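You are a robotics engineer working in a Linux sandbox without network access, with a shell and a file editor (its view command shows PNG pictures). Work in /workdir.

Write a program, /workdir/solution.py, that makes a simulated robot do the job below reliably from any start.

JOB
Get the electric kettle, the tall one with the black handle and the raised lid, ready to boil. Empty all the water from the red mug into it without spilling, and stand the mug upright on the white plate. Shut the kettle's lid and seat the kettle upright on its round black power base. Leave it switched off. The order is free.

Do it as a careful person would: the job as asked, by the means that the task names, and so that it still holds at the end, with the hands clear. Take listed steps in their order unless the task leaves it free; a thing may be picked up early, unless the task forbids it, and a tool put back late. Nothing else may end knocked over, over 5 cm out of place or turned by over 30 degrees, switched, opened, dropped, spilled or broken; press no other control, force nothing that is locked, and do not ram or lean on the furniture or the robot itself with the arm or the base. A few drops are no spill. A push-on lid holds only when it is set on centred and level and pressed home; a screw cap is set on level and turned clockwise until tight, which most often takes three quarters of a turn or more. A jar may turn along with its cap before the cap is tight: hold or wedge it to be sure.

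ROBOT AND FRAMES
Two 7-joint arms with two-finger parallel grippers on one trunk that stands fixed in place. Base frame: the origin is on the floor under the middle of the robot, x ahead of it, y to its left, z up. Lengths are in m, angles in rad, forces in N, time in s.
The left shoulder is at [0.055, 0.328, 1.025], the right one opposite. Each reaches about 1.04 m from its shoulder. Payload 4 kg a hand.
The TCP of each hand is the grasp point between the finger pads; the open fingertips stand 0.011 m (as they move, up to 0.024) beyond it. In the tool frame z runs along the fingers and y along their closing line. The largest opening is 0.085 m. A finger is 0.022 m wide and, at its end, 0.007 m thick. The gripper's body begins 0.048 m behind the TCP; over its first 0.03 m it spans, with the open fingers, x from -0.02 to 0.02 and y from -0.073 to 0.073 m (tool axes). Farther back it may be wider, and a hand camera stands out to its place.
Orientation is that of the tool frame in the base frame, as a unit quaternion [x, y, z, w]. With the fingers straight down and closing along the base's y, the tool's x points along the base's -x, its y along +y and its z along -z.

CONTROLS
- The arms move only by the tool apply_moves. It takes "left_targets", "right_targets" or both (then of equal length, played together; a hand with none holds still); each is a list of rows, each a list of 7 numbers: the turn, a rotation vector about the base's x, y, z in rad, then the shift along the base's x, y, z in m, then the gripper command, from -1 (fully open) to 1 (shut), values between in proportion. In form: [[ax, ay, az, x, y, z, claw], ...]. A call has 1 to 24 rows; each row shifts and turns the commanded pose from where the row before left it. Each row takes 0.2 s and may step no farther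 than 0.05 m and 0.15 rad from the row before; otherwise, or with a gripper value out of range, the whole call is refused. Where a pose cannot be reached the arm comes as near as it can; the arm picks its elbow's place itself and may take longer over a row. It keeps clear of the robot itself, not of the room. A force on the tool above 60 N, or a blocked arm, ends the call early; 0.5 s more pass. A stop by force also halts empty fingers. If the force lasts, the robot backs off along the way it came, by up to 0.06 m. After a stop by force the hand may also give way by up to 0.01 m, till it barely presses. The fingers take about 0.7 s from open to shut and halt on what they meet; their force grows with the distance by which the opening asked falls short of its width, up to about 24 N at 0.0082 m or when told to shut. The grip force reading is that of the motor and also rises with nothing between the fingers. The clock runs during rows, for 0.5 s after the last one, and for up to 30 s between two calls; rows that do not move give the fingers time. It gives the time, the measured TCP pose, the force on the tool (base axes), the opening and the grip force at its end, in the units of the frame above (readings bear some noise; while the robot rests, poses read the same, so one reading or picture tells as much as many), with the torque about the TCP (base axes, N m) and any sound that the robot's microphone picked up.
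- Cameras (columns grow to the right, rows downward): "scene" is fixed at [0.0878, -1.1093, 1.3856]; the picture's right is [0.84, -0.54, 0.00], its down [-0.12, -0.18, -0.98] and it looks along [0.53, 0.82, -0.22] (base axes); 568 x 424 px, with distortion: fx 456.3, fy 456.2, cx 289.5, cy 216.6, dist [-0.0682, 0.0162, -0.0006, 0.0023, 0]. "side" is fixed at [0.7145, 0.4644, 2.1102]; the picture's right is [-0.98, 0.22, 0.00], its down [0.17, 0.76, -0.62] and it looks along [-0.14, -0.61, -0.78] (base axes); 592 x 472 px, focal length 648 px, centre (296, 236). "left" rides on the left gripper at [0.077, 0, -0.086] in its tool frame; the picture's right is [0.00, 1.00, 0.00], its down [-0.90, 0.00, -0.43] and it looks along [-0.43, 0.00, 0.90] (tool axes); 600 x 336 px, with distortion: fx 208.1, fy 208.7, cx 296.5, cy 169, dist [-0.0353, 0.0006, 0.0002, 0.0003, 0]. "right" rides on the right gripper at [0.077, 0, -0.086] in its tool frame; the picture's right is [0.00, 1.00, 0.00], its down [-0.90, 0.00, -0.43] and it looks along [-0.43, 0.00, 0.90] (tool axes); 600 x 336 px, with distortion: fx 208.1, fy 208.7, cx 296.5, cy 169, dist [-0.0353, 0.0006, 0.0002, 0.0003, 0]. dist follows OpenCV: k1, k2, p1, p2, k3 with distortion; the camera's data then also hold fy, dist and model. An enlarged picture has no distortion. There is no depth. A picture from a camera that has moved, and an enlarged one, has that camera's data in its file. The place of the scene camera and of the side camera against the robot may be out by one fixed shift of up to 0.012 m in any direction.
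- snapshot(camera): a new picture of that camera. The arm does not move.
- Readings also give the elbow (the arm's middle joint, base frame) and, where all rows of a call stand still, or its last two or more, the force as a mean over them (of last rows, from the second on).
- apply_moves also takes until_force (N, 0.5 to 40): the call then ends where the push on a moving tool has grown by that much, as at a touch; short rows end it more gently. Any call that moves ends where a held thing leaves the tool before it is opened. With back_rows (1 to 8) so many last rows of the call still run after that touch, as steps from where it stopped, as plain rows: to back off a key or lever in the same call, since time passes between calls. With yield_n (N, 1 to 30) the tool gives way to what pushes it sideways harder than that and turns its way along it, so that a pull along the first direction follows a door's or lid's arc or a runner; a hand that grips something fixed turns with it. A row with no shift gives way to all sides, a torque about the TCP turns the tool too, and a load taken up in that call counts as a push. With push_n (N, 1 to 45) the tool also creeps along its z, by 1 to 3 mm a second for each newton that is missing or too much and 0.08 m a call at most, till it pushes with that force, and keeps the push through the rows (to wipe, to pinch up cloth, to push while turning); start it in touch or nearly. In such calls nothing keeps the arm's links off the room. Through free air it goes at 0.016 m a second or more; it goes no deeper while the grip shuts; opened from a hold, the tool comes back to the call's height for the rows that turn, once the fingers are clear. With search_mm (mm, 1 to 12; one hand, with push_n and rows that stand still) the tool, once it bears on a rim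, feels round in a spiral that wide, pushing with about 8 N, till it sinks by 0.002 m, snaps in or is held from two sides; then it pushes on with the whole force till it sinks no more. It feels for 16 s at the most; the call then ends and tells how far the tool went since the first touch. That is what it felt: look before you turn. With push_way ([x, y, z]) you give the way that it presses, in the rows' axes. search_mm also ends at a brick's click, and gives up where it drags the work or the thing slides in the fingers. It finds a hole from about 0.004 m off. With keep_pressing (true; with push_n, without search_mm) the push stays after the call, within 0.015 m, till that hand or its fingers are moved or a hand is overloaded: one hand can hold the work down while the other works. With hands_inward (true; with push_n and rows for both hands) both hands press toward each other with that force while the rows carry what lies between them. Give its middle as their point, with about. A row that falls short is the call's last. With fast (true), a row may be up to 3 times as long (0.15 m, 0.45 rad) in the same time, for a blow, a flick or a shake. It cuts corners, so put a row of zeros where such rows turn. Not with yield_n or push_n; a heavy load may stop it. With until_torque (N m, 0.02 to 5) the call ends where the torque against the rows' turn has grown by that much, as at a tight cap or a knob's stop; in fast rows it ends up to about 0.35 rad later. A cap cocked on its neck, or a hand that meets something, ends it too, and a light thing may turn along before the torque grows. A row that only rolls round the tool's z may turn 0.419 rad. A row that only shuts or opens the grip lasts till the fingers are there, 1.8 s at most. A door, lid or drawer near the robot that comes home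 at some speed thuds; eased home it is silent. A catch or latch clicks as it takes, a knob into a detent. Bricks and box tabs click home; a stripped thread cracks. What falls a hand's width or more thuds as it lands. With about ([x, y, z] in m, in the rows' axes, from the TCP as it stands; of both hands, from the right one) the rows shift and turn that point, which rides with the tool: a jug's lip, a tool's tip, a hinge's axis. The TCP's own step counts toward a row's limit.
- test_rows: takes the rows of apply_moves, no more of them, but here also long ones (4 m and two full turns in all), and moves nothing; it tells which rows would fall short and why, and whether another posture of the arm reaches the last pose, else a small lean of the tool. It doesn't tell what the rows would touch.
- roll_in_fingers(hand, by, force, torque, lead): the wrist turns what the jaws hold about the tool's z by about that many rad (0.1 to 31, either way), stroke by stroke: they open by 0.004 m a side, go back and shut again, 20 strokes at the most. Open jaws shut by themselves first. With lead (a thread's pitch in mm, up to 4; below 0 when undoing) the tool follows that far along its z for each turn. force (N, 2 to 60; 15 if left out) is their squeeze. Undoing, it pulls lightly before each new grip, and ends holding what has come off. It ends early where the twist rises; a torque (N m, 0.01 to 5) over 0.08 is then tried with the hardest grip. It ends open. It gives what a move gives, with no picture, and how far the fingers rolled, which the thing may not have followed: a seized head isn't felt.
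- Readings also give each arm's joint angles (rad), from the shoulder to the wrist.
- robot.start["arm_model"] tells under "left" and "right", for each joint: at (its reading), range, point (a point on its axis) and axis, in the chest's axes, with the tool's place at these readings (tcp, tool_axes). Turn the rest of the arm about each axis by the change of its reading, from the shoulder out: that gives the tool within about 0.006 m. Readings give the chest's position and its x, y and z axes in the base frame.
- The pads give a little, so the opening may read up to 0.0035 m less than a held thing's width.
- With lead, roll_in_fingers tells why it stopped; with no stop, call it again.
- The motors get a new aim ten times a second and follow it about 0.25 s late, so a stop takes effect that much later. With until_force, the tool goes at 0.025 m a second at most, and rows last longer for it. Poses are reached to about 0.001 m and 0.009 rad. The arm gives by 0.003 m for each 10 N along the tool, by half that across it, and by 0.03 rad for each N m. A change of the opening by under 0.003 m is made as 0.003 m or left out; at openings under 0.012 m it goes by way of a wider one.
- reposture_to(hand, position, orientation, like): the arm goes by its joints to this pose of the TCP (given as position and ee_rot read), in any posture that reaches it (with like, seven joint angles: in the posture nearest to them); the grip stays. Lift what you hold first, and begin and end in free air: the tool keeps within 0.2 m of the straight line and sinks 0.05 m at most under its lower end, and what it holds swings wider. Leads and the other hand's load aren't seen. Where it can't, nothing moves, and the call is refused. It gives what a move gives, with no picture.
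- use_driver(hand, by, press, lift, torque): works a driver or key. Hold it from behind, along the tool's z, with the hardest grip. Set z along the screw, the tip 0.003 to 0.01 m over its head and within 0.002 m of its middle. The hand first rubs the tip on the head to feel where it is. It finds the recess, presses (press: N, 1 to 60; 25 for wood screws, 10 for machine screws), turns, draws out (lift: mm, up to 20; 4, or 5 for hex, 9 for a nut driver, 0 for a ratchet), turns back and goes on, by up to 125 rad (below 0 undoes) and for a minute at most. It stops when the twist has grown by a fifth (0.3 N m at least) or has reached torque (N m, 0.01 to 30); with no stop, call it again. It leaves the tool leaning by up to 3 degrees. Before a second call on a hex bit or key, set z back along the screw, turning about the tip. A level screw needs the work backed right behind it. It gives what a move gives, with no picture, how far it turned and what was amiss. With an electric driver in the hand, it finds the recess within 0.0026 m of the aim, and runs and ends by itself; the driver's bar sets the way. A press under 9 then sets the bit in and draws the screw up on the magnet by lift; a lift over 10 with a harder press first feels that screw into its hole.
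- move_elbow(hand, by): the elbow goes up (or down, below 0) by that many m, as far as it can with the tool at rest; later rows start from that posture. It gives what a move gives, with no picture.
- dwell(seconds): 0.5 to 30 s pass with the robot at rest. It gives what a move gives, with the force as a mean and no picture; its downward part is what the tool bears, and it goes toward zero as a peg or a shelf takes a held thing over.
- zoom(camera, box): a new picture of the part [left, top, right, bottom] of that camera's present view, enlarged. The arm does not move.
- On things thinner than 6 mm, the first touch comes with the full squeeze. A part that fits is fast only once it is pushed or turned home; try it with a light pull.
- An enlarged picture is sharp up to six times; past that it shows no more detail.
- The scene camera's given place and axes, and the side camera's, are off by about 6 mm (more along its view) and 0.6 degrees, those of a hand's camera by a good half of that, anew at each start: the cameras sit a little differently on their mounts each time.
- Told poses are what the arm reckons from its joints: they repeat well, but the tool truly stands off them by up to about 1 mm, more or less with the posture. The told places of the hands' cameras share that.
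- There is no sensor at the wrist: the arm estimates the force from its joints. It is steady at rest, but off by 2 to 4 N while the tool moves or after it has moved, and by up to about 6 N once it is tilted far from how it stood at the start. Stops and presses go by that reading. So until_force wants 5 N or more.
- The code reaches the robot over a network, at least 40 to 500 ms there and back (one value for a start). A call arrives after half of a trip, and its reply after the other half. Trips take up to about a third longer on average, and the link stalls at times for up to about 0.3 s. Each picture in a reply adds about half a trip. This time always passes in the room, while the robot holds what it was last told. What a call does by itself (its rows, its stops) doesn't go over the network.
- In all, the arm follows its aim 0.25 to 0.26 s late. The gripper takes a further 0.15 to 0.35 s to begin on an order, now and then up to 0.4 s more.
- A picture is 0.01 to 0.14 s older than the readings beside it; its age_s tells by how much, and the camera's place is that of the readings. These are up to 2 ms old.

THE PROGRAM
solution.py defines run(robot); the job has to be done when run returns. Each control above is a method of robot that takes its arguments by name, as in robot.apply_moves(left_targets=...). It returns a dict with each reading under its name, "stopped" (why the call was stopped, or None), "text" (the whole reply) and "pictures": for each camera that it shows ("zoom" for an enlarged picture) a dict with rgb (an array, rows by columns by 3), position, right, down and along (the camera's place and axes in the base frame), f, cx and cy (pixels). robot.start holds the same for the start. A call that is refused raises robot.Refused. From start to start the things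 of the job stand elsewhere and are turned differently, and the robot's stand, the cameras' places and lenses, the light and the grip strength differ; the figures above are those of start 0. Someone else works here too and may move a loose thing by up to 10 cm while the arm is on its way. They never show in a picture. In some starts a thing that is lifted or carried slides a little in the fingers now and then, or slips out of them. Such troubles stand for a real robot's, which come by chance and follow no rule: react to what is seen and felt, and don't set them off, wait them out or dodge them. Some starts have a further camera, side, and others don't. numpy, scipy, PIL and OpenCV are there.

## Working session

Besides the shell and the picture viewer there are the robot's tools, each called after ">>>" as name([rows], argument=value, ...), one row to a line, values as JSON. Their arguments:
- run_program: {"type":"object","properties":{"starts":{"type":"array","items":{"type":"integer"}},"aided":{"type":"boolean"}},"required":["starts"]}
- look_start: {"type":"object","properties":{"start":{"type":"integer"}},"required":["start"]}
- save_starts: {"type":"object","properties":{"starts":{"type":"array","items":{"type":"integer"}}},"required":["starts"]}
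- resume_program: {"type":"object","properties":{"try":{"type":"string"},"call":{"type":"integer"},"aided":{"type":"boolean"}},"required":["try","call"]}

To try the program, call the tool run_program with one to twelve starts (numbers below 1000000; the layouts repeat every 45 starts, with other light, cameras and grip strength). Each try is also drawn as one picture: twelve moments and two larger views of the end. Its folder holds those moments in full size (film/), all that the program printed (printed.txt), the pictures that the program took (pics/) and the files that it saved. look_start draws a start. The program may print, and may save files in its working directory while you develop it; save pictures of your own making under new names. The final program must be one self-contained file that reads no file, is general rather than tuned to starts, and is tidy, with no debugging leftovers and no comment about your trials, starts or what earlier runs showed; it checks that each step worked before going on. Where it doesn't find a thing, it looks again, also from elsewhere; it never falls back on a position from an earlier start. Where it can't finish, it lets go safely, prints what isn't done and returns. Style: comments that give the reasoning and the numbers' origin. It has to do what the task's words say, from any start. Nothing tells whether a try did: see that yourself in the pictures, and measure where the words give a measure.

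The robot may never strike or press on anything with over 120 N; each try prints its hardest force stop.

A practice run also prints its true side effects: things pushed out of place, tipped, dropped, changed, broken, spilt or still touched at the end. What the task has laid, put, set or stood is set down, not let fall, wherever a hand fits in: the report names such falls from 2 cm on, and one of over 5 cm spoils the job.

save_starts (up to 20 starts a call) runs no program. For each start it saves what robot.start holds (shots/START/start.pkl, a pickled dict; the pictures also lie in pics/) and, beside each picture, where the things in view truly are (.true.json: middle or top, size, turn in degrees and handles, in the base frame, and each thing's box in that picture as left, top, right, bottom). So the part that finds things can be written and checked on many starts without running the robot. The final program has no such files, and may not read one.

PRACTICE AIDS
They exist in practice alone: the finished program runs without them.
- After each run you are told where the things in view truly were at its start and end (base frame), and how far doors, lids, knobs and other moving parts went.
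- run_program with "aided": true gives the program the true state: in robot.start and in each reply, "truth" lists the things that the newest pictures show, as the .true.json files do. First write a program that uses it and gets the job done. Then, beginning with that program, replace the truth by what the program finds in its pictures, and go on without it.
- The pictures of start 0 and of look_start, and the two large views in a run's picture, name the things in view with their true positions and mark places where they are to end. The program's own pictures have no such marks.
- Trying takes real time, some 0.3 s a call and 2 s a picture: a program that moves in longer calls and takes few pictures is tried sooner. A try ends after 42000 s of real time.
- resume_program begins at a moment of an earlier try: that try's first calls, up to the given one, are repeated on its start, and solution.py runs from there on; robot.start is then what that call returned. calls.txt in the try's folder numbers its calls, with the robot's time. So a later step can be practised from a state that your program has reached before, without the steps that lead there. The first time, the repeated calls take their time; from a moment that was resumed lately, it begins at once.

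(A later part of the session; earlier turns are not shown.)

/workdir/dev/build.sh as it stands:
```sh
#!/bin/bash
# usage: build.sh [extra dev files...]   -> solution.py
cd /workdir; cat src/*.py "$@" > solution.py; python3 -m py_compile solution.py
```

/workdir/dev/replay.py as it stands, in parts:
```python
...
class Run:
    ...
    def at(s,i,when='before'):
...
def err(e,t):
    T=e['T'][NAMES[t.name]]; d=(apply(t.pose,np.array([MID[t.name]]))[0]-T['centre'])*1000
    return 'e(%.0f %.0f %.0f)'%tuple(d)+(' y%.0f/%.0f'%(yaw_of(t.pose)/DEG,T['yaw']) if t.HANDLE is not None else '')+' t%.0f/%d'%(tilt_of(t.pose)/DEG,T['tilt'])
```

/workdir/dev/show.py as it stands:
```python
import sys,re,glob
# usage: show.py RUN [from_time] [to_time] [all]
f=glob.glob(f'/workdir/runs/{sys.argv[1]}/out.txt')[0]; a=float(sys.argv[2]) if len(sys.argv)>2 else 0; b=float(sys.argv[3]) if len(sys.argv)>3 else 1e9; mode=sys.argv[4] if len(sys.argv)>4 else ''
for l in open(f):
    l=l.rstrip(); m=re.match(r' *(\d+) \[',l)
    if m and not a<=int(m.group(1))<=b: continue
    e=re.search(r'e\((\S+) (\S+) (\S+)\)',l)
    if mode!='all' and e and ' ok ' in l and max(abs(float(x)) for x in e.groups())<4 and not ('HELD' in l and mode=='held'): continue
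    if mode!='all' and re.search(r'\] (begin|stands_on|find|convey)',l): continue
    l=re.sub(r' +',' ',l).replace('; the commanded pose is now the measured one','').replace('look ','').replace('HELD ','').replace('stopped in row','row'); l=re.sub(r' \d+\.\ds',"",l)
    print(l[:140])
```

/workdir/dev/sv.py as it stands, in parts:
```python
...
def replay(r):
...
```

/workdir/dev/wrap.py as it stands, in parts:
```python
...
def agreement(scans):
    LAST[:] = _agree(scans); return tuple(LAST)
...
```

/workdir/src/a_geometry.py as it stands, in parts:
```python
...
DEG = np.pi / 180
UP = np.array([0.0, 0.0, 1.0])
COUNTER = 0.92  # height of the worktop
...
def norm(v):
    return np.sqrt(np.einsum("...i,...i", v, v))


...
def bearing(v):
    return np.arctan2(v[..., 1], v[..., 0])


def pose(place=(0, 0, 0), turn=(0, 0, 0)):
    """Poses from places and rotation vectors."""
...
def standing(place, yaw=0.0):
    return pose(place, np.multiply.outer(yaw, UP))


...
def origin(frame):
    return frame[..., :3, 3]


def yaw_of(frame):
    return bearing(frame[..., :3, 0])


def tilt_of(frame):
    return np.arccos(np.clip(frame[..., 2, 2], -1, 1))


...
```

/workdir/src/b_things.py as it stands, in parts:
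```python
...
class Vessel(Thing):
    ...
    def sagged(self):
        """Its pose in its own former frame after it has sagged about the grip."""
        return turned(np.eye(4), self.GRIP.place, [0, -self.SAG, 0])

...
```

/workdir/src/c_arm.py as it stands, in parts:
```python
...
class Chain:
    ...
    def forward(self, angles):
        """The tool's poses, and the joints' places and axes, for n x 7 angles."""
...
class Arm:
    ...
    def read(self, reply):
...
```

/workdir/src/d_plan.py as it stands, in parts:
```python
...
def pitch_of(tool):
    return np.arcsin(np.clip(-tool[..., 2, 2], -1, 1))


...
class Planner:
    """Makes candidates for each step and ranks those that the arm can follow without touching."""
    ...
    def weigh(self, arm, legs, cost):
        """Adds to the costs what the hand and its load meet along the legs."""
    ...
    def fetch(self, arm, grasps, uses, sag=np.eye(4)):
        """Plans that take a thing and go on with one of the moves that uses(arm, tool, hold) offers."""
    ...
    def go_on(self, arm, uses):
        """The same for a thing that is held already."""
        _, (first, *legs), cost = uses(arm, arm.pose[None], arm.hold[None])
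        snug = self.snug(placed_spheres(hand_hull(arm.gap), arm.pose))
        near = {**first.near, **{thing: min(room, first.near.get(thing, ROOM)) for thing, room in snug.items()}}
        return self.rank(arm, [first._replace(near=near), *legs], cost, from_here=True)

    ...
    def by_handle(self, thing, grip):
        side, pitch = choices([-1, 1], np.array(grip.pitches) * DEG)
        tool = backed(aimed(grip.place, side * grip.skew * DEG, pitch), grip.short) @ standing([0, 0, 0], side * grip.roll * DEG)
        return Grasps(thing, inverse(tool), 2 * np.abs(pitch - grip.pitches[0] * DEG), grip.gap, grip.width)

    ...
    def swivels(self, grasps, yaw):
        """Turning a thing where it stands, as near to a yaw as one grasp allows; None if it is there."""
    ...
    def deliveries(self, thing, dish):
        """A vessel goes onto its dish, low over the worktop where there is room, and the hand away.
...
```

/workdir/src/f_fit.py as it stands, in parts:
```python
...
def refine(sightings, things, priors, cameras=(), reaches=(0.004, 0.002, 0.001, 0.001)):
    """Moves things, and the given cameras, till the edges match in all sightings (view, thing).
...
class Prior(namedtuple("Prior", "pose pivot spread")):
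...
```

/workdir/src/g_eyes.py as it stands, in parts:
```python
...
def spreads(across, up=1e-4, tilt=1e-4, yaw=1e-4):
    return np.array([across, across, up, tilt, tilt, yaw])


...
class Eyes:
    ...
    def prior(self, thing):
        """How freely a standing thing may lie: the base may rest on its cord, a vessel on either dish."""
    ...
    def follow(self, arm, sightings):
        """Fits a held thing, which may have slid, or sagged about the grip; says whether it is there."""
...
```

```bash
cd /workdir && python3 dev/show.py 024_start2 140 850 held | grep -v 'stops so far'
```

```text
 148 [116/93] mug ok a0.76/441 e(1 -1 -1) y-45/-45 t28/28 gap0.0120 F[ 1. 1. -4.] #22
 148 [120/97] end pose: tilt 112 yaw -45 [ 0.06 -0.06 0.322] q [-0.8 0.5 -1.5 1.8 -1.3 -0. 2.3]
 159 [125/101] mug ok a0.69/240 e(1 -1 -0) y133/135 t111/111 gap0.0120 F[ 1. 2. -1.] #24
 170 [127/101] place_mug
 172 [133/105] mug ok a0.79/424 e(1 -1 -1) y-46/-46 t1/1 gap0.0120 F[ 1. 0. -2.] #25
 182 [141/112] mug ok a0.77/384 e(-0 -1 -1) y-109/-109 t6/5 gap0.0120 F[ 3. -1. -2.] #27
 196 [150/119] mug ok a0.75/377 e(-2 -1 1) y-171/-170 t4/5 gap0.0120 F[ 0. -1. -1.] #29
 196 [154/123] RETRY the mug has slid in the fingers [ 0. -1. -1.] 0.012
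 196 [154/123] place_mug
 196 [154/123] put_back right F [ 0. -1. -1.] gap 0.012
 222 [158/123] release right F [ 1. 3. -2.] gap 0.012
 237 [166/127] RETRY no way found to carry it on [1. 2. 1.] 0.0244
 237 [166/127] place_mug
 237 [172/133] on seat [-0.04 0.288 -0.007] tilt 0.0 False
 237 [185/146] swivel mug
 237 [185/146] plan right cost 0.8 az -0 pitch 89
 302 [208/161] release right F [ 0. -1. 5.] gap 0.0772
 314 [220/168] plan right cost 1.3 az 50 pitch 35
 348 [244/184] lift right F [-1. 1. 5.] gap 0.0143
 351 [249/188] mug ok a0.80/317 e(-1 -1 0) y-45/-45 t10/10 gap0.0127 F[ 2. 2. -2.] #48
 355 [254/192] mug ok a0.77/326 e(-1 -0 0) y-42/-42 t2/2 gap0.0127 F[ 2. 2. -4.] #49
 361 [260/196] mug ok a0.77/343 e(-1 -1 -0) y-41/-41 t2/2 gap0.0125 F[ 2. 2. -2.] #50
 371 [268/203] mug ok a0.76/415 e(-1 -1 -1) y-96/-96 t11/11 gap0.0117 F[ 2. -1. -3.] #52
 371 [272/207] RETRY the mug has slid in the fingers [ 2. -1. -3.] 0.0117
 371 [272/207] place_mug
 380 [278/211] mug ok a0.81/373 e(-1 -1 -1) y-96/-95 t0/0 gap0.0117 F[ 1. 0. -2.] #54
 388 [286/218] mug ok a0.82/371 e(-1 -1 -1) y-83/-83 t0/0 gap0.0117 F[ 2. -1. -2.] #56
 396 [294/225] mug ok a0.73/380 e(-1 -1 0) y-70/-70 t0/0 gap0.0117 F[ 2. 0. -2.] #58
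 396 [298/229] end pose: tilt 0 yaw -70 [0. 0. 0.006] q [ 1.3 -1.2 1.8 2. -0.5 0.3 1.7]
 396 [298/229] set_down right F [ 2. 0. -2.] gap 0.0117
 404 [303/233] mug ok a0.72/370 e(-2 -2 -0) y-69/-69 t0/0 gap0.0117 F[ 2. 0. -1.] #60
 410 [304/233] release right F [ 2. -0. 2.] gap 0.0117
 425 [321/245] on seat [-0. -0. -0.] tilt 0.3 True
 425 [321/245] shut_lid
 425 [333/257] lid True 81.9 #66
 425 [333/257] plan right cost 0.5 az 15 pitch 40
 465 [356/273] lid False 3.0 #70
 465 [356/273] plan right cost 0.5 az 45 pitch 55
 495 [377/285] > appl heard: click
 500 [383/289] lid False -0.0 #74
 500 [383/289] seat_kettle
 500 [391/297] on seat [-0.111 0.62 -0.013] tilt 0.3 False
 500 [406/312] plan right cost 4.5 az 58 pitch 22
 553 [428/327] lift right F [2. 2. 2.] gap 0.0377
 557 [433/331] kettle ok a0.69/1357 e(-0 -1 -0) y151/151 t3/3 gap0.0408 F[ 0. 1. -16.] tq13.3 z0.020 #85
 564 [439/335] kettle ok a0.67/1356 e(1 -1 -0) y151/151 t3/3 gap0.0408 F[ 0. 1. -15.] tq6.0 z0.135 #86
 574 [446/341] kettle ok a0.62/1290 e(-0 -0 0) y116/116 t5/5 gap0.0408 F[ 2. 1. -15.] tq12.9 z0.130 #88
 589 [454/347] kettle ok a0.68/1068 e(-1 -1 0) y71/71 t5/5 gap0.0400 F[ 1. -1. -14.] tq26.0 z0.045 #90
 589 [456/349] peek power base ok a0.53/205 e(-2 -5 -1) t2/0 #91
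 589 [456/349] RETRY the kettle has slid in the fingers [ 1. -1. -14.] 0.04
 589 [456/349] seat_kettle
 596 [462/353] kettle ok a0.68/1070 e(-2 -1 1) y71/71 t5/5 gap0.0400 F[ 1. -1. -15.] tq26.0 z0.046 #92
 596 [464/355] peek power base ok a0.53/206 e(-2 -4 -1) t2/0 #93
 603 [469/359] kettle ok a0.66/1024 e(-2 -1 1) y65/65 t7/7 gap0.0395 F[ 1. -2. -16.] tq27.2 z0.043 #94
 603 [472/362] peek power base ok a0.53/231 e(-2 -5 -1) t2/0 #95
 610 [477/366] kettle ok a0.67/966 e(-2 -1 0) y49/49 t6/6 gap0.0395 F[ 2. -2. -17.] tq29.1 z0.046 #96
 610 [479/368] peek power base ok a0.49/179 e(-2 -4 -1) t2/0 #97
 610 [479/368] end pose: tilt 5 yaw 50 [0. 0. 0.024] q [ 0.1 0.5 0.1 1.5 -1.6 -0.9 1.6]
 610 [479/368] set_down right F [ 2. -2. -17.] gap 0.0395
 618 [484/372] kettle ok a0.69/970 e(-2 -0 1) y49/50 t6/6 gap0.0395 F[ 1. -1. -16.] tq31.2 z0.031 #98
 629 [487/372] release right F [ 3. -0. -4.] gap 0.0351
 645 [504/384] peek power base ok a0.52/207 e(5 -5 -1) t2/0 #101
 645 [504/384] on seat [-0.01 0.007 0.002] tilt 1.9 False
 645 [504/384] RETRY the kettle does not stand well on the power base [ 2. -2. 1.] 0.0549
 645 [504/384] seat_kettle
 645 [512/392] peek power base ok a0.50/207 e(5 -5 -1) t2/0 #103
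 645 [512/392] on seat [-0.01 0.007 0.002] tilt 1.9 False
 645 [526/406] power base ok a0.55/217 e(5 -5 1) t5/0 #107
 645 [526/406] swivel kettle
 645 [526/406] plan right cost 6.4 az -48 pitch 40
 703 [551/422] release right F [3. 3. 0.] gap 0.026
 717 [564/430] plan right cost 2.2 az -63 pitch 8
 750 [586/445] lift right F [ 2. -0. 0.] gap 0.0385
 754 [591/449] kettle ok a0.67/1010 e(-2 -1 1) y30/30 t4/4 gap0.0421 F[ -0. -1. -15.] tq29.2 z0.035 #118
 760 [597/453] kettle ok a0.69/988 e(-2 -1 0) y33/34 t8/8 gap0.0468 F[ 1. -1. -16.] tq29.2 z0.036 #119
 760 [600/456] peek power base ok a0.44/223 e(4 -5 1) t5/0 #120
 760 [600/456] RETRY the kettle has slid in the fingers [ 1. -1. -16.] 0.0468
 760 [600/456] seat_kettle
 767 [606/460] kettle ok a0.68/987 e(-2 -1 1) y33/34 t8/8 gap0.0468 F[ 1. -1. -16.] tq29.2 z0.048 #121
 774 [614/467] kettle ok a0.67/980 e(-2 0 1) y36/37 t8/8 gap0.0468 F[ 1. -2. -15.] tq26.8 z0.050 #123
 774 [617/470] peek power base ok a0.41/232 e(4 -5 1) t5/0 #124
 782 [622/474] kettle ok a0.68/970 e(-2 -1 1) y40/40 t8/8 gap0.0468 F[ 1. -2. -15.] tq23.9 z0.048 #125
 782 [625/477] peek power base ok a0.37/243 e(7 -5 1) t5/0 #126
 782 [625/477] end pose: tilt 8 yaw 40 [-0.002 0. 0.027] q [ 0.6 0.7 0.9 1.6 -1.7 -0.6 1.4]
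 782 [625/477] set_down right F [ 1. -2. -15.] gap 0.0468
 789 [630/481] kettle ok a0.69/971 e(-2 -1 0) y40/41 t8/8 gap0.0463 F[ 1. -2. -16.] tq26.9 z0.032 #127
 802 [634/481] release right F [2. 1. 4.] gap 0.0387
 819 [650/492] peek power base ok a0.66/195 e(4 -5 1) t5/0 #130
 819 [650/492] on seat [-0.004 0.005 0. ] tilt 5.3 True
 834 [651/492] place_mug
 834 [659/500] on seat [ 0. -0. -0.] tilt 0.2 True
 834 [659/500] seat_kettle
 834 [667/508] peek power base ok a0.57/238 e(4 -5 1) t5/0 #134
 834 [667/508] on seat [-0.004 0.005 0.001] tilt 5.3 True
Done: mug emptied and on the plate, lid shut, kettle on its base.
 834 [667/508] end
```

```bash
cd /workdir && cat dev/mock.py dev/mk.sh v/why.py
```

```text
import sys,pickle,time,glob,os,traceback
os.environ.setdefault('OMP_NUM_THREADS','1'); os.environ.setdefault('OPENBLAS_NUM_THREADS','1')
sys.path.insert(0,'/workdir/dev')
exec(compile(''.join(open(f).read() for f in sorted(glob.glob('/workdir/src/*.py'))),'/workdir/solution.py','exec'))
from lay import layout
np.set_printoptions(precision=3,suppress=True,linewidth=170)
class Refused(Exception): pass
class Mock:
    Refused=Refused
    def __init__(s,n,seed=0,jit=0,move=False):
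        s.start=pickle.load(open(f'/workdir/shots/{n}/start.pkl','rb')); s.rng=np.random.default_rng(seed*100+n); L=layout(n)
        s.T=m,k,p,b=Mug(),Kettle(),Plate(),Base(); s.m,s.k,s.p,s.b=s.T
        m.pose=standing(L['M'],L['my']+(s.rng.uniform(-3.2,3.2) if jit else 0)); k.pose=standing(L['K'],L['ky']+(s.rng.uniform(-3.2,3.2) if jit else 0)); p.pose=standing([*L['P'][:2],.92]); b.pose=standing([*L['B'][:2],.92])
        if jit:
            while s.clash(m) or s.clash(k): m.pose=standing(L['M'],s.rng.uniform(-3.2,3.2)); k.pose=standing(L['K'],s.rng.uniform(-3.2,3.2))
        s.A={x:Arm(s,x) for x in('right','left')}; s.t=0; s.log=[]; s.held={}; s.press=0; s.latched=False; s.poured=0; s.hits={}; s.move=move; s.calls=0; s.rep=0; s.tq=0; s.ez=2; s.L=L
    def clash(s,t,room=.004):
        h=placed_spheres(t.hull(),t.pose) if t.HANDLE is not None else spheres(t.place+circle(t.RADIUS-.005,.01,24),.005)
        return any((o.distance(h[:,:3])-h[:,3]).min()<room for o in s.T if o is not t)
    def reply(s,text='',stopped=None):
        r=dict(text=text,stopped=stopped,time=s.t); s.calls+=1
        for x,a in s.A.items():
            r.update({x+'_position':origin(a.pose),x+'_ee_rot':Rotation.from_matrix(a.pose[:3,:3]).as_quat(),x+'_joint angles':a.angles,x+'_ft_force':[0,0,s.press-(s.held[x][0].WEIGHT if x in s.held and s.held[x][0].bottom(s.held[x][0].pose)>s.floor(s.held[x][0])+.001 else 0)],x+'_finger_gap':a.gap})
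        return r
    def floor(s,t):
        for d in (s.p,s.b):
            if norm((t.place-d.place)[:2])<d.RADIUS-.02: return origin(d.seat())[2]
        return COUNTER
    def check(s,x):
        a=s.A[x]; s.ez=min(s.ez,a.chain.links(a.angles)[4,2]); h=a.hull(); ld=s.held.get(x)
        for t in s.T:
            if ld and ld[0] is t: continue
            d=(t.distance(h[:,:3])-h[:,3]).min()
            if d<-.002 and not (t is s.k and a.gap<.002): s.hit('hand-'+t.name,d)
            if ld:
                g=placed_spheres(ld[0].hull(),ld[0].pose); d=(t.distance(g[:,:3])-g[:,3]).min()
                if d<-.001 and not (t in(s.p,s.b) and s.floor(ld[0])>COUNTER): s.hit(ld[0].name+'-'+t.name,d)
    def hit(s,w,d): w=w+'@'+s.stage; s.hits[w]=min(s.hits.get(w,0),round(d*1000))
    def disturb(s):
        t=s.T[s.rng.integers(4)]
        if any(h[0] is t for h in s.held.values()) or (t is s.p and s.floor(s.m)>COUNTER) or (t is s.b and s.floor(s.k)>COUNTER): return
        old=t.pose; o=s.L['o']
        for _ in range(50):
            t.pose=shifted(old,s.rng.uniform(.04,.1)*heading(s.rng.uniform(0,6.3)))
            if not s.clash(t,.01) and o[0]-.15+t.RADIUS*.8<t.place[0]<o[0]+.44-t.RADIUS and s.floor(t)==(COUNTER if t.HANDLE is not None else s.floor(t)) and all((t.distance(a.hull()[:,:3])-a.hull()[:,3]).min()>.05 for a in s.A.values()):
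                s.move=False; s.log.append('MOVED '+t.name); return
        t.pose=old
    def apply_moves(s,until_force=None,**k):
        (key,rows),=k.items(); x=key.split('_')[0]; a=s.A[x]; cmd=a.pose; text=''; s.t+=.7; assert 1<=len(rows)<=24
        if s.move and s.t>25 and s.rng.random()<.06: s.disturb()
        for r in rows:
            r=np.array(r); assert norm(r[:3])<=.15 and norm(r[3:6])<=.05,r
            s.t+=max(.2,norm(r[3:6])/.025 if until_force else 0); new=shifted(turned(cmd,origin(cmd),r[:3]),r[3:6]); gap=(1-r[6])/2*OPEN
            tip=apply(new,np.array([[0,0,fingertip(0)]]))[0]
            if a.gap<.002 and s.k.lid>.5 and s.k.distance(tip[None])[0]<.004 and tip[2]>1.15: s.k.lid=3*DEG
            knob=apply(s.k.pose@s.k.lid_frame(),Kettle.KNOB[None])[0]
            if a.gap<.002 and s.k.lid<.5 and norm((tip-knob)[:2])<.015 and tip[2]<knob[2]+.004 and r[5]<0:
                if until_force: return s.reply('','force')
                s.press+=4
                if s.press>20 and not s.latched: s.latched=True; text+='\nheard: click'; s.k.lid=0
                continue
            if r[5]>0: s.press=0
            cmd=new; q,e=a.chain.solve(a.angles[None],cmd,8); a.angles=q[0]; a.pose=cmd if e[0]<.004 else a.chain.forward(q)[0][0]
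            if x not in s.held and gap<a.gap-.003 and gap<.001:
                for t in (s.m,s.k):
                    if to_polyline(apply(inverse(t.pose),origin(a.pose)[None]),t.HANDLE)[0]<.014: s.held[x]=[t,inverse(a.pose)@t.pose,s.rng.uniform(2,20 if t is s.m else 7)*DEG,0]; a.gap=t.GRIP.width if t is s.m or abs((a.pose[:3,1])[2])>.25 else .026
                if x not in s.held and norm((origin(a.pose)-s.m.place)[:2])<.01 and a.pose[2,3]<1.02: s.held[x]=[s.m,inverse(a.pose)@s.m.pose,0,0]; a.gap=.078
            if x in s.held and gap>a.gap:
                t=s.held.pop(x)[0]; fall=t.bottom(t.pose)-s.floor(t)
                if fall>.004 or tilt_of(t.pose)>.1: s.log.append('FALL %s %.3f %.0f'%(t.name,fall,tilt_of(t.pose)/DEG))
                t.pose=standing([*t.place[:2],s.floor(t)],yaw_of(t.pose))
            if x not in s.held: a.gap=gap
            else:
                H=s.held[x]; t=H[0]
                def at(sag):
                    f=a.pose@H[1]; return turned(f,origin(a.pose),-sag*f[:3,1])
                while H[3]<H[2] and t.bottom(at(H[3]+.005))>s.floor(t): H[3]+=.005
                while H[3]>0 and t.bottom(at(H[3]))<s.floor(t) and tilt_of(at(H[3]-.005))<tilt_of(at(H[3])): H[3]-=.005
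                t.pose=at(H[3])
                if t is s.k and t.bottom(t.pose)>s.floor(t)+.005: s.tq=max(s.tq,a.chain.strain(a.angles[None],17,apply(t.pose,np.array([[.01,0,.08]])))[0])
                if t is s.m:
                    lip=apply(t.pose,circle(.039,.095,36)); lip=lip[lip[:,2].argmin()]; over=norm((lip-s.k.place)[:2])
                    if tilt_of(t.pose)>max(s.poured,25*DEG):
                        s.poured=tilt_of(t.pose)
                        if over>.035: s.log.append('SPILL %.3f %.0f'%(over,s.poured/DEG))
                if t.bottom(t.pose)<s.floor(t)-.002:
                    if until_force: return s.reply('','force')
                    s.hit('floor',t.bottom(t.pose)-s.floor(t))
            s.check(x)
        return s.reply(text)
    def dwell(s,seconds): s.t+=seconds; return s.reply()
    def test_rows(s,**k):
        (key,rows),=k.items(); a=s.A[key.split('_')[0]]; cmd=a.pose; P=[]; assert len(rows)<=24
        for r in rows: cmd=shifted(turned(cmd,origin(cmd),r[:3]),r[3:6]); P.append(cmd)
        q=a.angles[None]
        for g in P:
            q,e=a.chain.solve(q,g,12)
            if e[0]>.004: return s.reply('would fall short')
        return s.reply()
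    def reposture_to(s,hand,position,orientation,like):
        a=s.A[hand]; g=pose(position,Rotation.from_quat(orientation).as_rotvec()); q,e=a.chain.solve(np.array(like)[None],g,30); s.t+=8; s.rep+=1
        if e[0]>.004: raise Refused()
        a.angles,a.pose=q[0],g; return s.reply()
class Eyes:
    def __init__(s,robot,arms,things): s.r,s.arms,s.things=robot,arms,things; s.hands={a:a for a in arms}
    def hunt(s,t): pass
    def glance(s,c): s.r.t+=3
    def calibrate(s): s.r.t+=8
    def identify(s,t): return s.look(t)
    def peek(s,t): s.look(t)
    def look(s,t,spin=False):
        T=s.r.T[s.things.index(t)]; t.pose=shifted(T.pose,s.r.rng.normal(size=3)*[.0007,.0007,0]); s.r.t+=1.5
        for a in s.arms:
            if a.load is t: a.hold=inverse(a.pose)@t.pose
        return True
    def lid_raised(s): s.things[1].lid=Kettle.RAISED if s.r.k.lid>.5 else 0; return s.things[1].lid>0
def wrapped(cls,name,r):
    f=getattr(cls,name)
    def g(s,*a,**k):
        old=R.stage; R.stage=name
        if name=='swivel': y=yaw_of(a[0].pose)
        try:
            out=f(s,*a,**k)
            if name=='swivel': R.log.append('%s:%s %d>%d'%(a[1][0].arm.side[0],a[0].name[:3],y/DEG,yaw_of(a[0].pose)/DEG))
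            if name=='arranged': R.log.append('c%.1f'%out[0].cost if out else 'c-')
            return out
        finally: R.stage=old
    setattr(cls,name,g)
for n in ('swivel','arranged','take','lift','convey','set_down','release','withdraw','travel','empty_mug','shut_lid','put_back'): wrapped(Job,n,None)
_init=Retry.__init__
Retry.__init__=lambda s,m:(R.log.append('RETRY(%s)'%m),_init(s,m))[1]
if __name__=='__main__':
  seed=int(sys.argv[2]) if len(sys.argv)>2 else 0
  for n in eval(sys.argv[1]):
    R=Mock(n,seed,jit=seed>0,move=seed>1); R.stage=''; t0=time.time(); my,ky=yaw_of(R.m.pose)/DEG,yaw_of(R.k.pose)/DEG
    import io,contextlib; o=io.StringIO()
    try:
        with contextlib.redirect_stdout(o): run(R)
    except Exception: print(traceback.format_exc()[-700:])
    ok=R.latched and R.poured>100*DEG and norm((R.m.place-R.p.place)[:2])<.03 and norm((R.k.place-R.b.place)[:2])<.008
    print('%2d %s m%d k%d t%.0f+%.0f rep%d d%.2f tq%.1f ez%.2f'%(n,'ok ' if ok else 'BAD',my,ky,R.t,time.time()-t0,R.rep,norm((R.b.place-R.A['right'].chain.shoulder)[:2]),R.tq,R.ez),' '.join(R.log),R.hits or '','' if ok else o.getvalue().strip(),flush=True)
#!/bin/bash
cd /workdir; dev/build.sh
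(timeout 560 python3 dev/mock.py "$1[::2]" $2 > v/o1.txt 2>&1 & timeout 560 python3 dev/mock.py "$1[1::2]" $2 > v/o2.txt 2>&1; wait); cat v/o1.txt v/o2.txt | cut -c1-${3:-420}
import sys
src=open('/workdir/dev/mock.py').read().split("if __name__=='__main__':")[0]; exec(src)
_rank=Planner.rank
def rank(s,arm,legs,cost,from_here=False):
    out=_rank(s,arm,legs,cost,from_here)
    if from_here and arm.load:
        c=s.weigh(arm,legs,cost); ok=np.flatnonzero(np.isfinite(c))
        per=[np.isfinite(s.weigh(arm,[l],cost)).sum() for l in legs]
        paths=np.concatenate([l.path[ok] for l in legs],1)
        po,sl=arm.chain.follow(np.tile(arm.angles,(len(ok),1)),paths) if len(ok) else (np.zeros((0,1,7)),np.zeros(0))
        print('go_on',arm.load.name,'n',len(cost),per,'geom',len(ok),'min %.1f'%c.min(),'followed',(sl>0).sum(),'plans',len(out),out and '%.1f'%out[0].cost,'q',arm.angles.round(1),'hold sag',file=sys.stderr)
        if per[0]==0:
            l=legs[0]; P=l.path[0]; h=hand_hull(l.gap); w=origin(backed(P,WRIST))
            print('  span',norm(w-arm.chain.shoulder),'wx',w[:,0],'near',{t.name:v for t,v in l.near.items()},[(t.name,(t.distance(apply(P,h[:,:3]))-h[:,3]).min(1)) for t in s.things[1:]],'other',(cdist(apply(P,h[:,:3]).reshape(-1,3),s.waiting[arm][:,:3])-s.waiting[arm][:,3]).min(),file=sys.stderr)
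    return out
Planner.rank=rank
for n in eval(sys.argv[1]):
    R=Mock(n,0); R.stage=''; j=Job(R)
    for a in j.arms: a.move(raised(a,a.pose),step=.04)
    j.attempt(j.empty_mug); print(n,R.log)
```

```bash
cd /workdir && cat > v/bs.py <<'E'
exec(open('/workdir/dev/replay.py').read())
for n in sys.argv[1:]:
    r=Run(n); b=r.things[3]; k=r.things[1]; last=None; c=0
    for i,e in enumerate(r.LOG):
        if e['thing']!='power base' or e['what']!='look' or e['last']-e['first']>3 or e['last']<e['first']: continue
        e,V=r.at(i)
        if norm((k.place-b.place)[:2])<.17: continue
        c+=1
        if c not in (1,3,5,6): continue
        S=[(v,b) for v in V]; b.pose=e['after']['things'][b.name]; o=[]
        a=agreement(refine(S,r.things,{b:r.E.prior(b)})[0]); o.append('free a%.3f/%d %s'%(*a,err(e,b)))
        p=b.place*[1,1,0]+COUNTER*UP; pr=Prior(standing(p),p,spreads(.01,.0005,.003)); b.pose=pr.pose
        a=agreement(refine(S,r.things,{b:pr})[0]); o.append('flat a%.3f/%d %s'%(*a,err(e,b)))
        print(n,i,''.join(v.camera.name[:2] for v in V),' | '.join(o))
E
python3 v/bs.py 024_start2 024_start21 024_start14 024_start1 024_start13 024_start28 024_start36 024_start8 024_start0 024_start5
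```

```text
024_start2 11 scrilesi free a0.653/745 e(-2 -1 1) t0/0 | flat a0.644/745 e(-2 -1 1) t0/0
024_start2 80 scrilesi free a0.638/635 e(-2 -1 1) t0/0 | flat a0.638/633 e(-2 -1 1) t0/0
024_start2 89 scle free a0.638/240 e(-2 -1 1) t1/0 | flat a0.631/239 e(-2 -1 1) t0/0
024_start21 11 scrilesi free a0.680/769 e(2 -6 -1) t1/0 | flat a0.658/769 e(1 -5 0) t0/0
024_start21 64 sclesi free a0.643/547 e(2 -6 -1) t1/0 | flat a0.623/547 e(1 -5 0) t0/0
024_start21 85 sclesi free a0.635/544 e(2 -6 -1) t1/0 | flat a0.620/542 e(2 -5 0) t0/0
024_start21 92 sclesi free a0.670/460 e(2 -6 -1) t1/0 | flat a0.646/458 e(1 -4 0) t0/0
024_start14 11 scrilesi free a0.693/814 e(-3 2 -1) t0/0 | flat a0.681/816 e(-4 2 -0) t0/0
024_start1 11 scrilesi free a0.639/786 e(-2 -0 -1) t6/6 | flat a0.513/795 e(-1 -1 -7) t0/6
024_start1 67 scrilesi free a0.629/781 e(-2 -1 -2) t6/6 | flat a0.494/779 e(-1 -2 -7) t0/6
024_start1 76 sclesi free a0.635/450 e(-1 -1 -3) t5/6 | flat a0.528/463 e(-1 -2 -8) t0/6
024_start1 78 sclesi free a0.624/449 e(-1 -1 -2) t5/6 | flat a0.526/461 e(-1 -2 -8) t0/6
024_start13 11 scrilesi free a0.694/747 e(-2 -0 -1) t5/5 | flat a0.510/753 e(-2 -1 -5) t0/5
024_start13 70 scsi free a0.663/333 e(-2 -1 -5) t4/5 | flat a0.578/337 e(-2 -1 -5) t0/5
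024_start28 11 scrilesi free a0.694/817 e(-2 -2 -1) t2/2 | flat a0.641/814 e(-1 -3 -2) t0/2
024_start28 64 sclesi free a0.698/618 e(-2 -2 -1) t2/2 | flat a0.662/616 e(-1 -3 -2) t0/2
024_start36 11 rilesi free a0.769/525 e(-1 -2 0) t10/10 | flat a0.424/477 e(-0 -4 -11) t0/10
024_start36 63 rilesi free a0.683/432 e(-2 -2 0) t10/10 | flat a0.407/401 e(-1 -3 -11) t0/10
024_start36 75 rilesi free a0.682/432 e(-2 -2 0) t10/10 | flat a0.412/400 e(-1 -4 -11) t0/10
024_start36 81 rilesi free a0.678/432 e(-2 -2 0) t10/10 | flat a0.407/401 e(-1 -4 -11) t0/10
024_start8 11 scrilesi free a0.674/730 e(1 -2 0) t1/0 | flat a0.674/729 e(0 -2 1) t0/0
024_start8 65 sclesi free a0.677/490 e(0 -2 -0) t1/0 | flat a0.685/491 e(0 -2 1) t0/0
024_start8 79 sclesi free a0.689/502 e(0 -2 1) t0/0 | flat a0.691/502 e(0 -2 0) t0/0
024_start8 81 scrilesi free a0.670/788 e(0 -1 0) t0/0 | flat a0.674/788 e(0 -1 0) t0/0
024_start0 11 scrilesi free a0.706/776 e(-3 -0 0) t0/0 | flat a0.708/777 e(-3 -0 0) t0/0
024_start0 70 scsi free a0.762/388 e(-3 -0 0) t0/0 | flat a0.765/388 e(-3 -0 0) t0/0
024_start5 11 scrilesi free a0.706/769 e(-1 1 1) t0/0 | flat a0.712/769 e(-1 1 1) t0/0
024_start5 69 scrilesi free a0.716/714 e(-1 1 1) t0/0 | flat a0.717/713 e(-1 1 1) t0/0
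024_start5 79 scsi free a0.670/294 e(-1 1 1) t0/0 | flat a0.682/292 e(-1 1 1) t0/0
```

```bash
cd /workdir && cat > v/why2.py <<'E'
exec(open('/workdir/dev/replay.py').read())
def diag(s,arm,legs,cost,from_here):
    c=s.weigh(arm,legs,cost); ok=np.flatnonzero(np.isfinite(c))
    per=[int(np.isfinite(s.weigh(arm,[l],cost)).sum()) for l in legs]
    print(' n',len(cost),per,'geom',len(ok),'min %.1f'%c.min())
    if from_here and len(ok):
        paths=np.concatenate([l.path[ok] for l in legs],1)
        po,sl=arm.chain.follow(np.tile(arm.angles,(len(ok),1)),paths)
        last=(np.abs(po).sum(2)>0).sum(1); print(' followed',(sl>0).sum(),'of',len(ok),'died at',np.bincount(last),[l.path.shape[1] for l in legs],'slack max %.2f'%sl.max())
_rank=Planner.rank
def rank(s,arm,legs,cost,from_here=False):
    out=_rank(s,arm,legs,cost,from_here); diag(s,arm,legs,cost,from_here); print(' plans',len(out),[round(p.cost,1) for p in out[:4]]); return out
Planner.rank=rank
def load(n,i):
    global r,P,a,m,k,p,b
    r=Run(n); r.at(i,'after'); P=Planner(r.arms,r.things); a=r.arms[0]; m,k,p,b=r.things
    print(n,i,'q',a.angles.round(2),'load',a.load and a.load.name,'az %.0f pitch %.0f'%(bearing(a.pose[:3,2])/DEG,pitch_of(a.pose)/DEG))
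if __name__=='__main__':
    load('024_start2',30); P.go_on(a,P.deliveries(m,p))
    load('024_start1',22); P.go_on(a,P.pours)
    load('024_start5',62); P.go_on(a,P.deliveries(k,b))
    load('024_start8',65); P.go_on(a,P.deliveries(k,b))
    load('024_start21',78); P.go_on(a,P.deliveries(k,b))
E
python3 v/why2.py
```

```text
024_start2 30 q [-2.05 -0.99 -2.08  2.13 -2.09 -0.77  0.56] load mug az -75 pitch 6
 n 288 [288, 114, 75, 0, 0] geom 0 min inf
 plans 0 []
024_start1 22 q [-0.3   0.27  0.08  2.26 -1.51  0.86  2.36] load mug az 44 pitch 35
 n 720 [720, 157, 101, 50] geom 4 min 2.1
 followed 0 of 4 died at [0 0 0 0 0 0 0 0 0 0 0 0 0 0 0 0 0 0 0 3 0 1] [6, 7, 4, 6] slack max -1.00
 plans 0 []
024_start5 62 q [ 1.09  0.86 -0.02  1.09 -1.71 -1.27  1.68] load kettle az -13 pitch 14
 n 288 [288, 179, 80, 80, 80] geom 74 min 0.3
 followed 68 of 74 died at [ 0  0  0  0  0  0  0  0  0  0  1  0  0  0  0  0  1  0  0  0  0  0  0  0  0  0  0  1 71] [4, 6, 9, 1, 8] slack max 0.69
 plans 0 []
024_start8 65 q [-0.71  1.03 -1.03  0.96  2.71 -1.63 -1.92] load kettle az 99 pitch 18
 n 288 [288, 64, 60, 80, 88] geom 55 min 0.6
 followed 45 of 55 died at [ 0  0  0  0  0  0  0  0  0  0  0  0  0  0  1  3  4  0  0  0  0  0  0  0  0  0  0  0 47] [4, 6, 9, 1, 8] slack max 0.34
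 plans 8 [np.float64(3.0), np.float64(3.2), np.float64(3.5), np.float64(3.7)]
024_start21 78 q [ 0.24  0.99  0.88  1.24 -1.85 -0.39  0.58] load kettle az -57 pitch 8
 n 288 [288, 145, 76, 72, 72] geom 72 min 0.0
 followed 65 of 72 died at [ 0  0  0  0  0  0  6  1  0  0  0  0  0  0  0  0  0  0  0  0  0  0  0  0  0  0  0  0 65] [4, 6, 9, 1, 8] slack max 0.85
 plans 0 []
```

```bash
cd /workdir && cat > v/why3.py <<'E'
exec(open('/workdir/v/why2.py').read().split("if __name__")[0])
def torques(ch,q,W,c):
    tool,J,A=ch.forward(q); m=np.cross((origin(tool)-J[:,5])*10.1+(c-J[:,5])*W,-UP)
    return np.abs((m*A[:,4]).sum(1)),np.abs((m*A[:,5]).sum(1))
for n,i in (('024_start8',63),('024_start8',77),('024_start8',93),('024_start28',62),('024_start0',68),('024_start1',75),('024_start13',68)):
    load(n,i); pl=P.go_on(a,P.deliveries(k,b))[0]; path=np.concatenate(pl.paths[:4]); po,sl=a.chain.follow(a.angles[None],path[None])
    t5,t6=torques(a.chain,po[0],17,origin(path@a.hold)); print(' t5',t5.round(1)); print(' t6',t6.round(1)); print(' dq',np.abs(np.diff(po[0],axis=0)).max(1).round(2)); print(' q5',po[0][:,4].round(2)); print(' q6',po[0][:,5].round(2))
E
python3 v/why3.py
```

```text
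024_start8 63 q [-0.71  1.05 -1.    1.    2.71 -1.61 -1.86] load kettle az 99 pitch 17
 n 288 [288, 64, 60, 80, 80] geom 55 min 0.6
 followed 47 of 55 died at [ 0  0  0  0  0  0  0  0  0  0  0  0  0  0  0  2  4  0  0  0  0  0  0  0  0  0  0  0 49] [4, 6, 9, 1, 8] slack max 0.35
 plans 8 [np.float64(3.1), np.float64(3.2), np.float64(3.5), np.float64(3.7)]
 t5 [7.8 7.8 7.8 7.8 8.  8.1 8.1 7.9 7.5 6.7 5.6 3.9 1.2 2.1 4.3 5.8 5.8 5.8 5.8 5.6]
 t6 [1.7 1.7 1.5 1.3 1.3 1.3 1.3 1.4 1.4 1.5 1.7 2.1 2.8 2.5 1.5 0.9 0.9 0.9 0.9 0.9]
 dq [0.   0.02 0.02 0.15 0.14 0.13 0.15 0.17 0.19 0.22 0.26 0.37 0.43 0.27 0.23 0.   0.   0.   0.08]
 q5 [2.71 2.71 2.7  2.69 2.66 2.61 2.57 2.51 2.44 2.36 2.26 2.15 2.05 2.16 2.23 2.23 2.23 2.23 2.23 2.29]
 q6 [-1.61 -1.61 -1.62 -1.64 -1.53 -1.42 -1.29 -1.14 -0.97 -0.78 -0.56 -0.3   0.06  0.49  0.77  0.99  0.99  0.99  0.99  0.96]
024_start8 77 q [-0.74  0.95 -0.9   1.09  2.66 -1.53 -1.82] load kettle az 95 pitch 22
 n 288 [288, 68, 60, 72, 80] geom 55 min 0.6
 followed 35 of 55 died at [ 0  0  0  0  0  0  0  0  0  0  0  0  0  0  5  7  4  0  0  0  0  0  0  0  0  0  0  0 39] [4, 6, 9, 1, 8] slack max 0.40
 plans 1 [np.float64(2.5)]
 t5 [7.5 7.5 7.6 7.6 7.7 7.7 7.6 7.3 6.9 6.3 4.9 2.4 2.1 1.7 1.7 0.  0.  0.  0.  0.3]
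 t6 [2.  2.  1.9 1.7 1.9 2.  2.1 2.3 2.4 2.6 3.  5.7 7.4 7.8 7.8 7.2 7.2 7.2 7.2 7. ]
 dq [0.   0.02 0.02 0.21 0.19 0.17 0.15 0.15 0.17 0.28 0.54 0.85 0.76 0.65 0.46 0.   0.   0.   0.09]
 q5 [ 2.66  2.66  2.65  2.64  2.59  2.52  2.45  2.36  2.26  2.14  1.95  1.41  0.55 -0.11 -0.52 -0.66 -0.66 -0.66 -0.66 -0.68]
 q6 [-1.53 -1.53 -1.55 -1.57 -1.45 -1.33 -1.21 -1.08 -0.94 -0.77 -0.49 -0.13 -0.21 -0.16  0.08  0.55  0.55  0.55  0.55  0.56]
024_start8 93 q [-0.76  0.8  -0.64  1.4   2.23 -1.34 -1.57] load kettle az 80 pitch 14
 n 288 [288, 104, 80, 80, 80] geom 80 min 0.5
 followed 72 of 80 died at [ 0  0  0  0  0  0  0  0  0  0  0  0  2  1  0  0  2  2  0  0  0  0  0  0  0  0  0  1 72] [4, 6, 9, 1, 8] slack max 0.67
 plans 23 [np.float64(1.5), np.float64(1.6), np.float64(2.0), np.float64(2.3)]
 t5 [7.4 7.4 7.5 7.6 7.5 7.2 6.9 6.2 5.3 4.  2.8 1.9 1.  0.3 0.3 2.7 2.7 2.7 2.7 2.6]
 t6 [3.8 3.8 3.6 3.3 3.5 3.8 4.1 4.5 5.2 6.4 7.6 8.  8.  7.4 5.6 1.8 1.8 1.8 1.8 1.8]
 dq [0.   0.03 0.03 0.12 0.11 0.13 0.15 0.21 0.34 0.44 0.46 0.48 0.51 0.68 0.65 0.   0.   0.   0.09]
 q5 [ 2.23  2.23  2.22  2.22  2.14  2.04  1.93  1.77  1.56  1.23  0.79  0.33 -0.15 -0.66 -1.34 -1.99 -1.99 -1.99 -1.99 -2.02]
 q6 [-1.34 -1.34 -1.35 -1.37 -1.27 -1.16 -1.02 -0.87 -0.7  -0.54 -0.47 -0.46 -0.45 -0.41 -0.33 -0.55 -0.55 -0.55 -0.55 -0.55]
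024_start28 62 q [ 1.36  1.19  1.1   0.84  0.46  0.98 -1.12] load kettle az -20 pitch 8
 n 288 [288, 156, 76, 88, 88] geom 74 min 0.3
 followed 67 of 74 died at [ 0  0  0  0  0  0  0  0  0  0  0  0  0  0  0  0  0  0  0  0  0  0  0  0  0  3  0  1 70] [4, 6, 9, 1, 8] slack max 0.45
 plans 12 [np.float64(2.3), np.float64(2.4), np.float64(2.6), np.float64(2.7)]
 t5 [7.9 7.9 8.  8.  7.1 5.9 4.5 2.8 1.  0.8 2.8 4.5 5.8 6.7 7.4 7.8 7.8 7.8 7.8 7.7]
 t6 [0.1 0.1 0.  0.2 0.2 0.5 0.8 1.1 1.3 1.2 0.9 0.4 0.  0.4 0.5 0.6 0.6 0.6 0.6 0.6]
 dq [0.   0.02 0.02 0.24 0.22 0.22 0.22 0.22 0.21 0.24 0.21 0.19 0.17 0.16 0.16 0.   0.   0.   0.09]
 q5 [0.46 0.46 0.46 0.46 0.51 0.56 0.6  0.64 0.65 0.63 0.59 0.57 0.57 0.58 0.6  0.62 0.62 0.62 0.62 0.56]
 q6 [ 0.97  0.97  0.99  1.    0.76  0.54  0.33  0.11 -0.11 -0.33 -0.56 -0.78 -0.97 -1.14 -1.28 -1.4  -1.4  -1.4  -1.4  -1.36]
024_start0 68 q [ 1.17  0.83  0.68  1.15 -2.36 -0.86  2.  ] load kettle az -21 pitch 22
 n 288 [288, 198, 95, 96, 96] geom 94 min 0.1
 followed 57 of 94 died at [ 0  0  0  0  0  0  0  0  1  1  6  6  6  4  3  1  4  0  0  0  0  0  0  0  0  2  1  0 59] [4, 6, 9, 1, 8] slack max 0.68
 plans 33 [np.float64(0.3), np.float64(0.3), np.float64(0.4), np.float64(0.5)]
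 t5 [6.9 6.9 7.  7.1 6.4 5.5 4.5 3.1 1.  1.3 2.8 4.  5.  5.8 6.5 7.  7.  7.  7.  7. ]
 t6 [0.7 0.7 0.5 0.2 0.5 0.8 1.2 1.7 2.3 1.8 0.9 0.3 0.2 0.4 0.5 0.5 0.5 0.5 0.5 0.6]
 dq [0.   0.04 0.04 0.19 0.17 0.17 0.19 0.28 0.3  0.19 0.16 0.17 0.18 0.18 0.17 0.   0.   0.   0.09]
 q5 [-2.36 -2.36 -2.37 -2.38 -2.3  -2.22 -2.12 -2.   -1.91 -1.97 -2.02 -2.02 -2.   -1.97 -1.94 -1.92 -1.92 -1.92 -1.92 -1.99]
 q6 [-0.86 -0.86 -0.88 -0.91 -0.74 -0.57 -0.4  -0.2   0.08  0.38  0.57  0.74  0.89  1.04  1.18  1.31  1.31  1.31  1.31  1.29]
024_start1 75 q [-0.98  0.55 -0.85  2.01  1.82 -1.05 -0.37] load kettle az 68 pitch 8
 n 288 [288, 185, 122, 136, 128] geom 112 min 0.1
 followed 112 of 112 died at [  0   0   0   0   0   0   0   0   0   0   0   0   0   0   0   0   0   0   0   0   0   0   0   0   0   0   0   0 112] [4, 6, 9, 1, 8] slack max 0.52
 plans 107 [np.float64(0.4), np.float64(0.4), np.float64(0.7), np.float64(0.8)]
 t5 [4.4 4.4 4.5 4.6 4.4 4.3 4.1 3.9 3.7 3.6 3.4 3.1 2.9 2.7 2.4 2.2 2.2 2.2 2.2 1.5]
 t6 [5.6 5.6 5.6 5.5 5.6 5.7 5.8 5.9 6.  6.1 6.2 6.3 6.5 6.6 6.7 6.9 6.9 6.9 6.9 7.3]
 dq [0.   0.01 0.01 0.03 0.03 0.04 0.04 0.04 0.04 0.04 0.05 0.05 0.05 0.05 0.06 0.   0.   0.   0.12]
 q5 [1.82 1.82 1.83 1.83 1.79 1.76 1.72 1.69 1.65 1.61 1.56 1.52 1.47 1.42 1.36 1.31 1.31 1.31 1.31 1.26]
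 q6 [-1.05 -1.05 -1.05 -1.06 -1.04 -1.03 -1.01 -0.99 -0.97 -0.95 -0.93 -0.91 -0.88 -0.86 -0.83 -0.81 -0.81 -0.81 -0.81 -0.77]
024_start13 68 q [-0.08  0.64 -0.07  1.68 -1.68  1.19  1.88] load kettle az 68 pitch 8
 n 288 [288, 173, 135, 144, 128] geom 122 min 0.2
 followed 56 of 122 died at [ 0  0  0  0  0  0  0  0  0 14 12  9  8  7  8  0  8  0  0  0  0  0  0  0  0  0  0  0 56] [4, 6, 9, 1, 8] slack max 0.77
 plans 46 [np.float64(1.1), np.float64(1.2), np.float64(1.3), np.float64(1.4)]
 t5 [6.2 6.2 6.4 6.6 6.4 6.3 6.2 6.1 6.  6.  5.9 5.9 5.8 5.7 5.7 5.6 5.6 5.6 5.6 5.3]
 t6 [5.8 5.8 5.6 5.4 5.6 5.7 5.8 5.9 6.  6.  6.1 6.1 6.2 6.2 6.3 6.3 6.3 6.3 6.3 6.6]
 dq [0.   0.04 0.04 0.05 0.05 0.04 0.04 0.04 0.03 0.03 0.04 0.04 0.04 0.05 0.05 0.   0.   0.   0.1 ]
 q5 [-1.68 -1.68 -1.67 -1.65 -1.68 -1.71 -1.74 -1.77 -1.8  -1.83 -1.86 -1.9  -1.93 -1.98 -2.02 -2.07 -2.07 -2.07 -2.07 -2.13]
 q6 [1.19 1.19 1.19 1.19 1.19 1.18 1.18 1.18 1.17 1.16 1.15 1.13 1.11 1.09 1.06 1.03 1.03 1.03 1.03 1.03]
```

```bash
cd /workdir && python3 dev/show.py 024_start36 20 140 | grep -v 'stops so'; cat > v/why4.py <<'E'
exec(open('/workdir/v/why2.py').read().split("if __name__")[0])
load('024_start36',60); print([ (t.name,t.place) for t in r.things], yaw_of(k.pose)/DEG, tilt_of(b.pose)/DEG)
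g=P.by_handle(k,k.GRIP); P.fetch(a,g,P.deliveries(k,b),k.sagged())
for yaw in (140,-70,60,-120):
    for arm in r.arms:
        print('swivel',yaw,arm.side); g2=P.by_handle(k,k.GRIP_TO_TURN); u=P.swivels(g2,yaw*DEG); P.fetch(arm,g2,u)
k0=k.pose
for yaw in range(-180,180,30):
    print('at',yaw); k.pose=standing(k.place,yaw*DEG); P.fetch(a,g,P.deliveries(k,b),k.sagged())
E
python3 v/why4.py | sed 's/np.float64//g'
```

```text
 32 [39/30] trusted ['right', 'left', 'side']
 32 [39/30] spot [0. 0. 0.]
 32 [39/30] empty_mug
 32 [50/41] swivel kettle
 32 [50/41] plan right cost 1.1 az -26 pitch 40
 80 [70/52] release right F [ 0. -2. 0.] gap 0.026
 91 [81/58] plan right cost 2.8 az 31 pitch 35
 119 [100/70] lift right F [-1. -2. 3.] gap 0.0144
 140 [130/94] end pose: tilt 112 yaw 135 [-0.06 0.061 0.307] q [ 1.3 0.3 0.9 1.6 -1.7 0.6 1.1]
Not done: seat kettle (no way found for the arm).
024_start36 60 q [ 0.43  0.25  0.04  0.94 -0.47  1.31  0.62] load None az 60 pitch 45
[('mug', array([ 0.679, -0.476,  0.926])), ('kettle', array([0.655, 0.068, 0.92 ])), ('plate', array([ 0.68 , -0.477,  0.92 ])), ('power base', array([ 0.822, -0.453,  0.932]))] -29.3631044951978 10.358427914966846
 n 864 [864, 864, 864, 423, 0, 216, 304] geom 0 min inf
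 plans 0 []
swivel 140 right
 n 140 [140, 140, 38, 34] geom 34 min 4.8
 plans 153 [(6.1), (6.1), (6.1), (6.2)]
swivel 140 left
swivel -70 right
 n 20 [20, 20, 20, 20] geom 20 min 0.3
 plans 115 [(0.3), (0.6), (0.8), (0.8)]
swivel -70 left
swivel 60 right
 n 60 [60, 60, 2, 2] geom 2 min 4.1
 plans 12 [(5.5), (5.7), (5.8), (5.8)]
swivel 60 left
swivel -120 right
 n 64 [64, 64, 44, 40] geom 40 min 0.5
 plans 193 [(1.0), (1.1), (1.1), (1.2)]
swivel -120 left
at -180
 n 864 [864, 864, 864, 532, 0, 280, 304] geom 0 min inf
 plans 0 []
at -150
 n 864 [864, 864, 864, 386, 0, 280, 304] geom 0 min inf
 plans 0 []
at -120
 n 864 [864, 864, 864, 666, 0, 216, 304] geom 0 min inf
 plans 0 []
at -90
 n 864 [864, 864, 864, 683, 0, 216, 304] geom 0 min inf
 plans 0 []
at -60
 n 864 [864, 864, 864, 592, 0, 216, 304] geom 0 min inf
 plans 0 []
at -30
 n 864 [864, 864, 864, 423, 0, 216, 304] geom 0 min inf
 plans 0 []
at 0
at 30
at 60
at 90
 n 864 [864, 864, 864, 601, 0, 280, 304] geom 0 min inf
 plans 0 []
at 120
 n 864 [864, 864, 864, 688, 0, 280, 304] geom 0 min inf
 plans 0 []
at 150
 n 864 [864, 864, 864, 645, 0, 280, 304] geom 0 min inf
 plans 0 []
```

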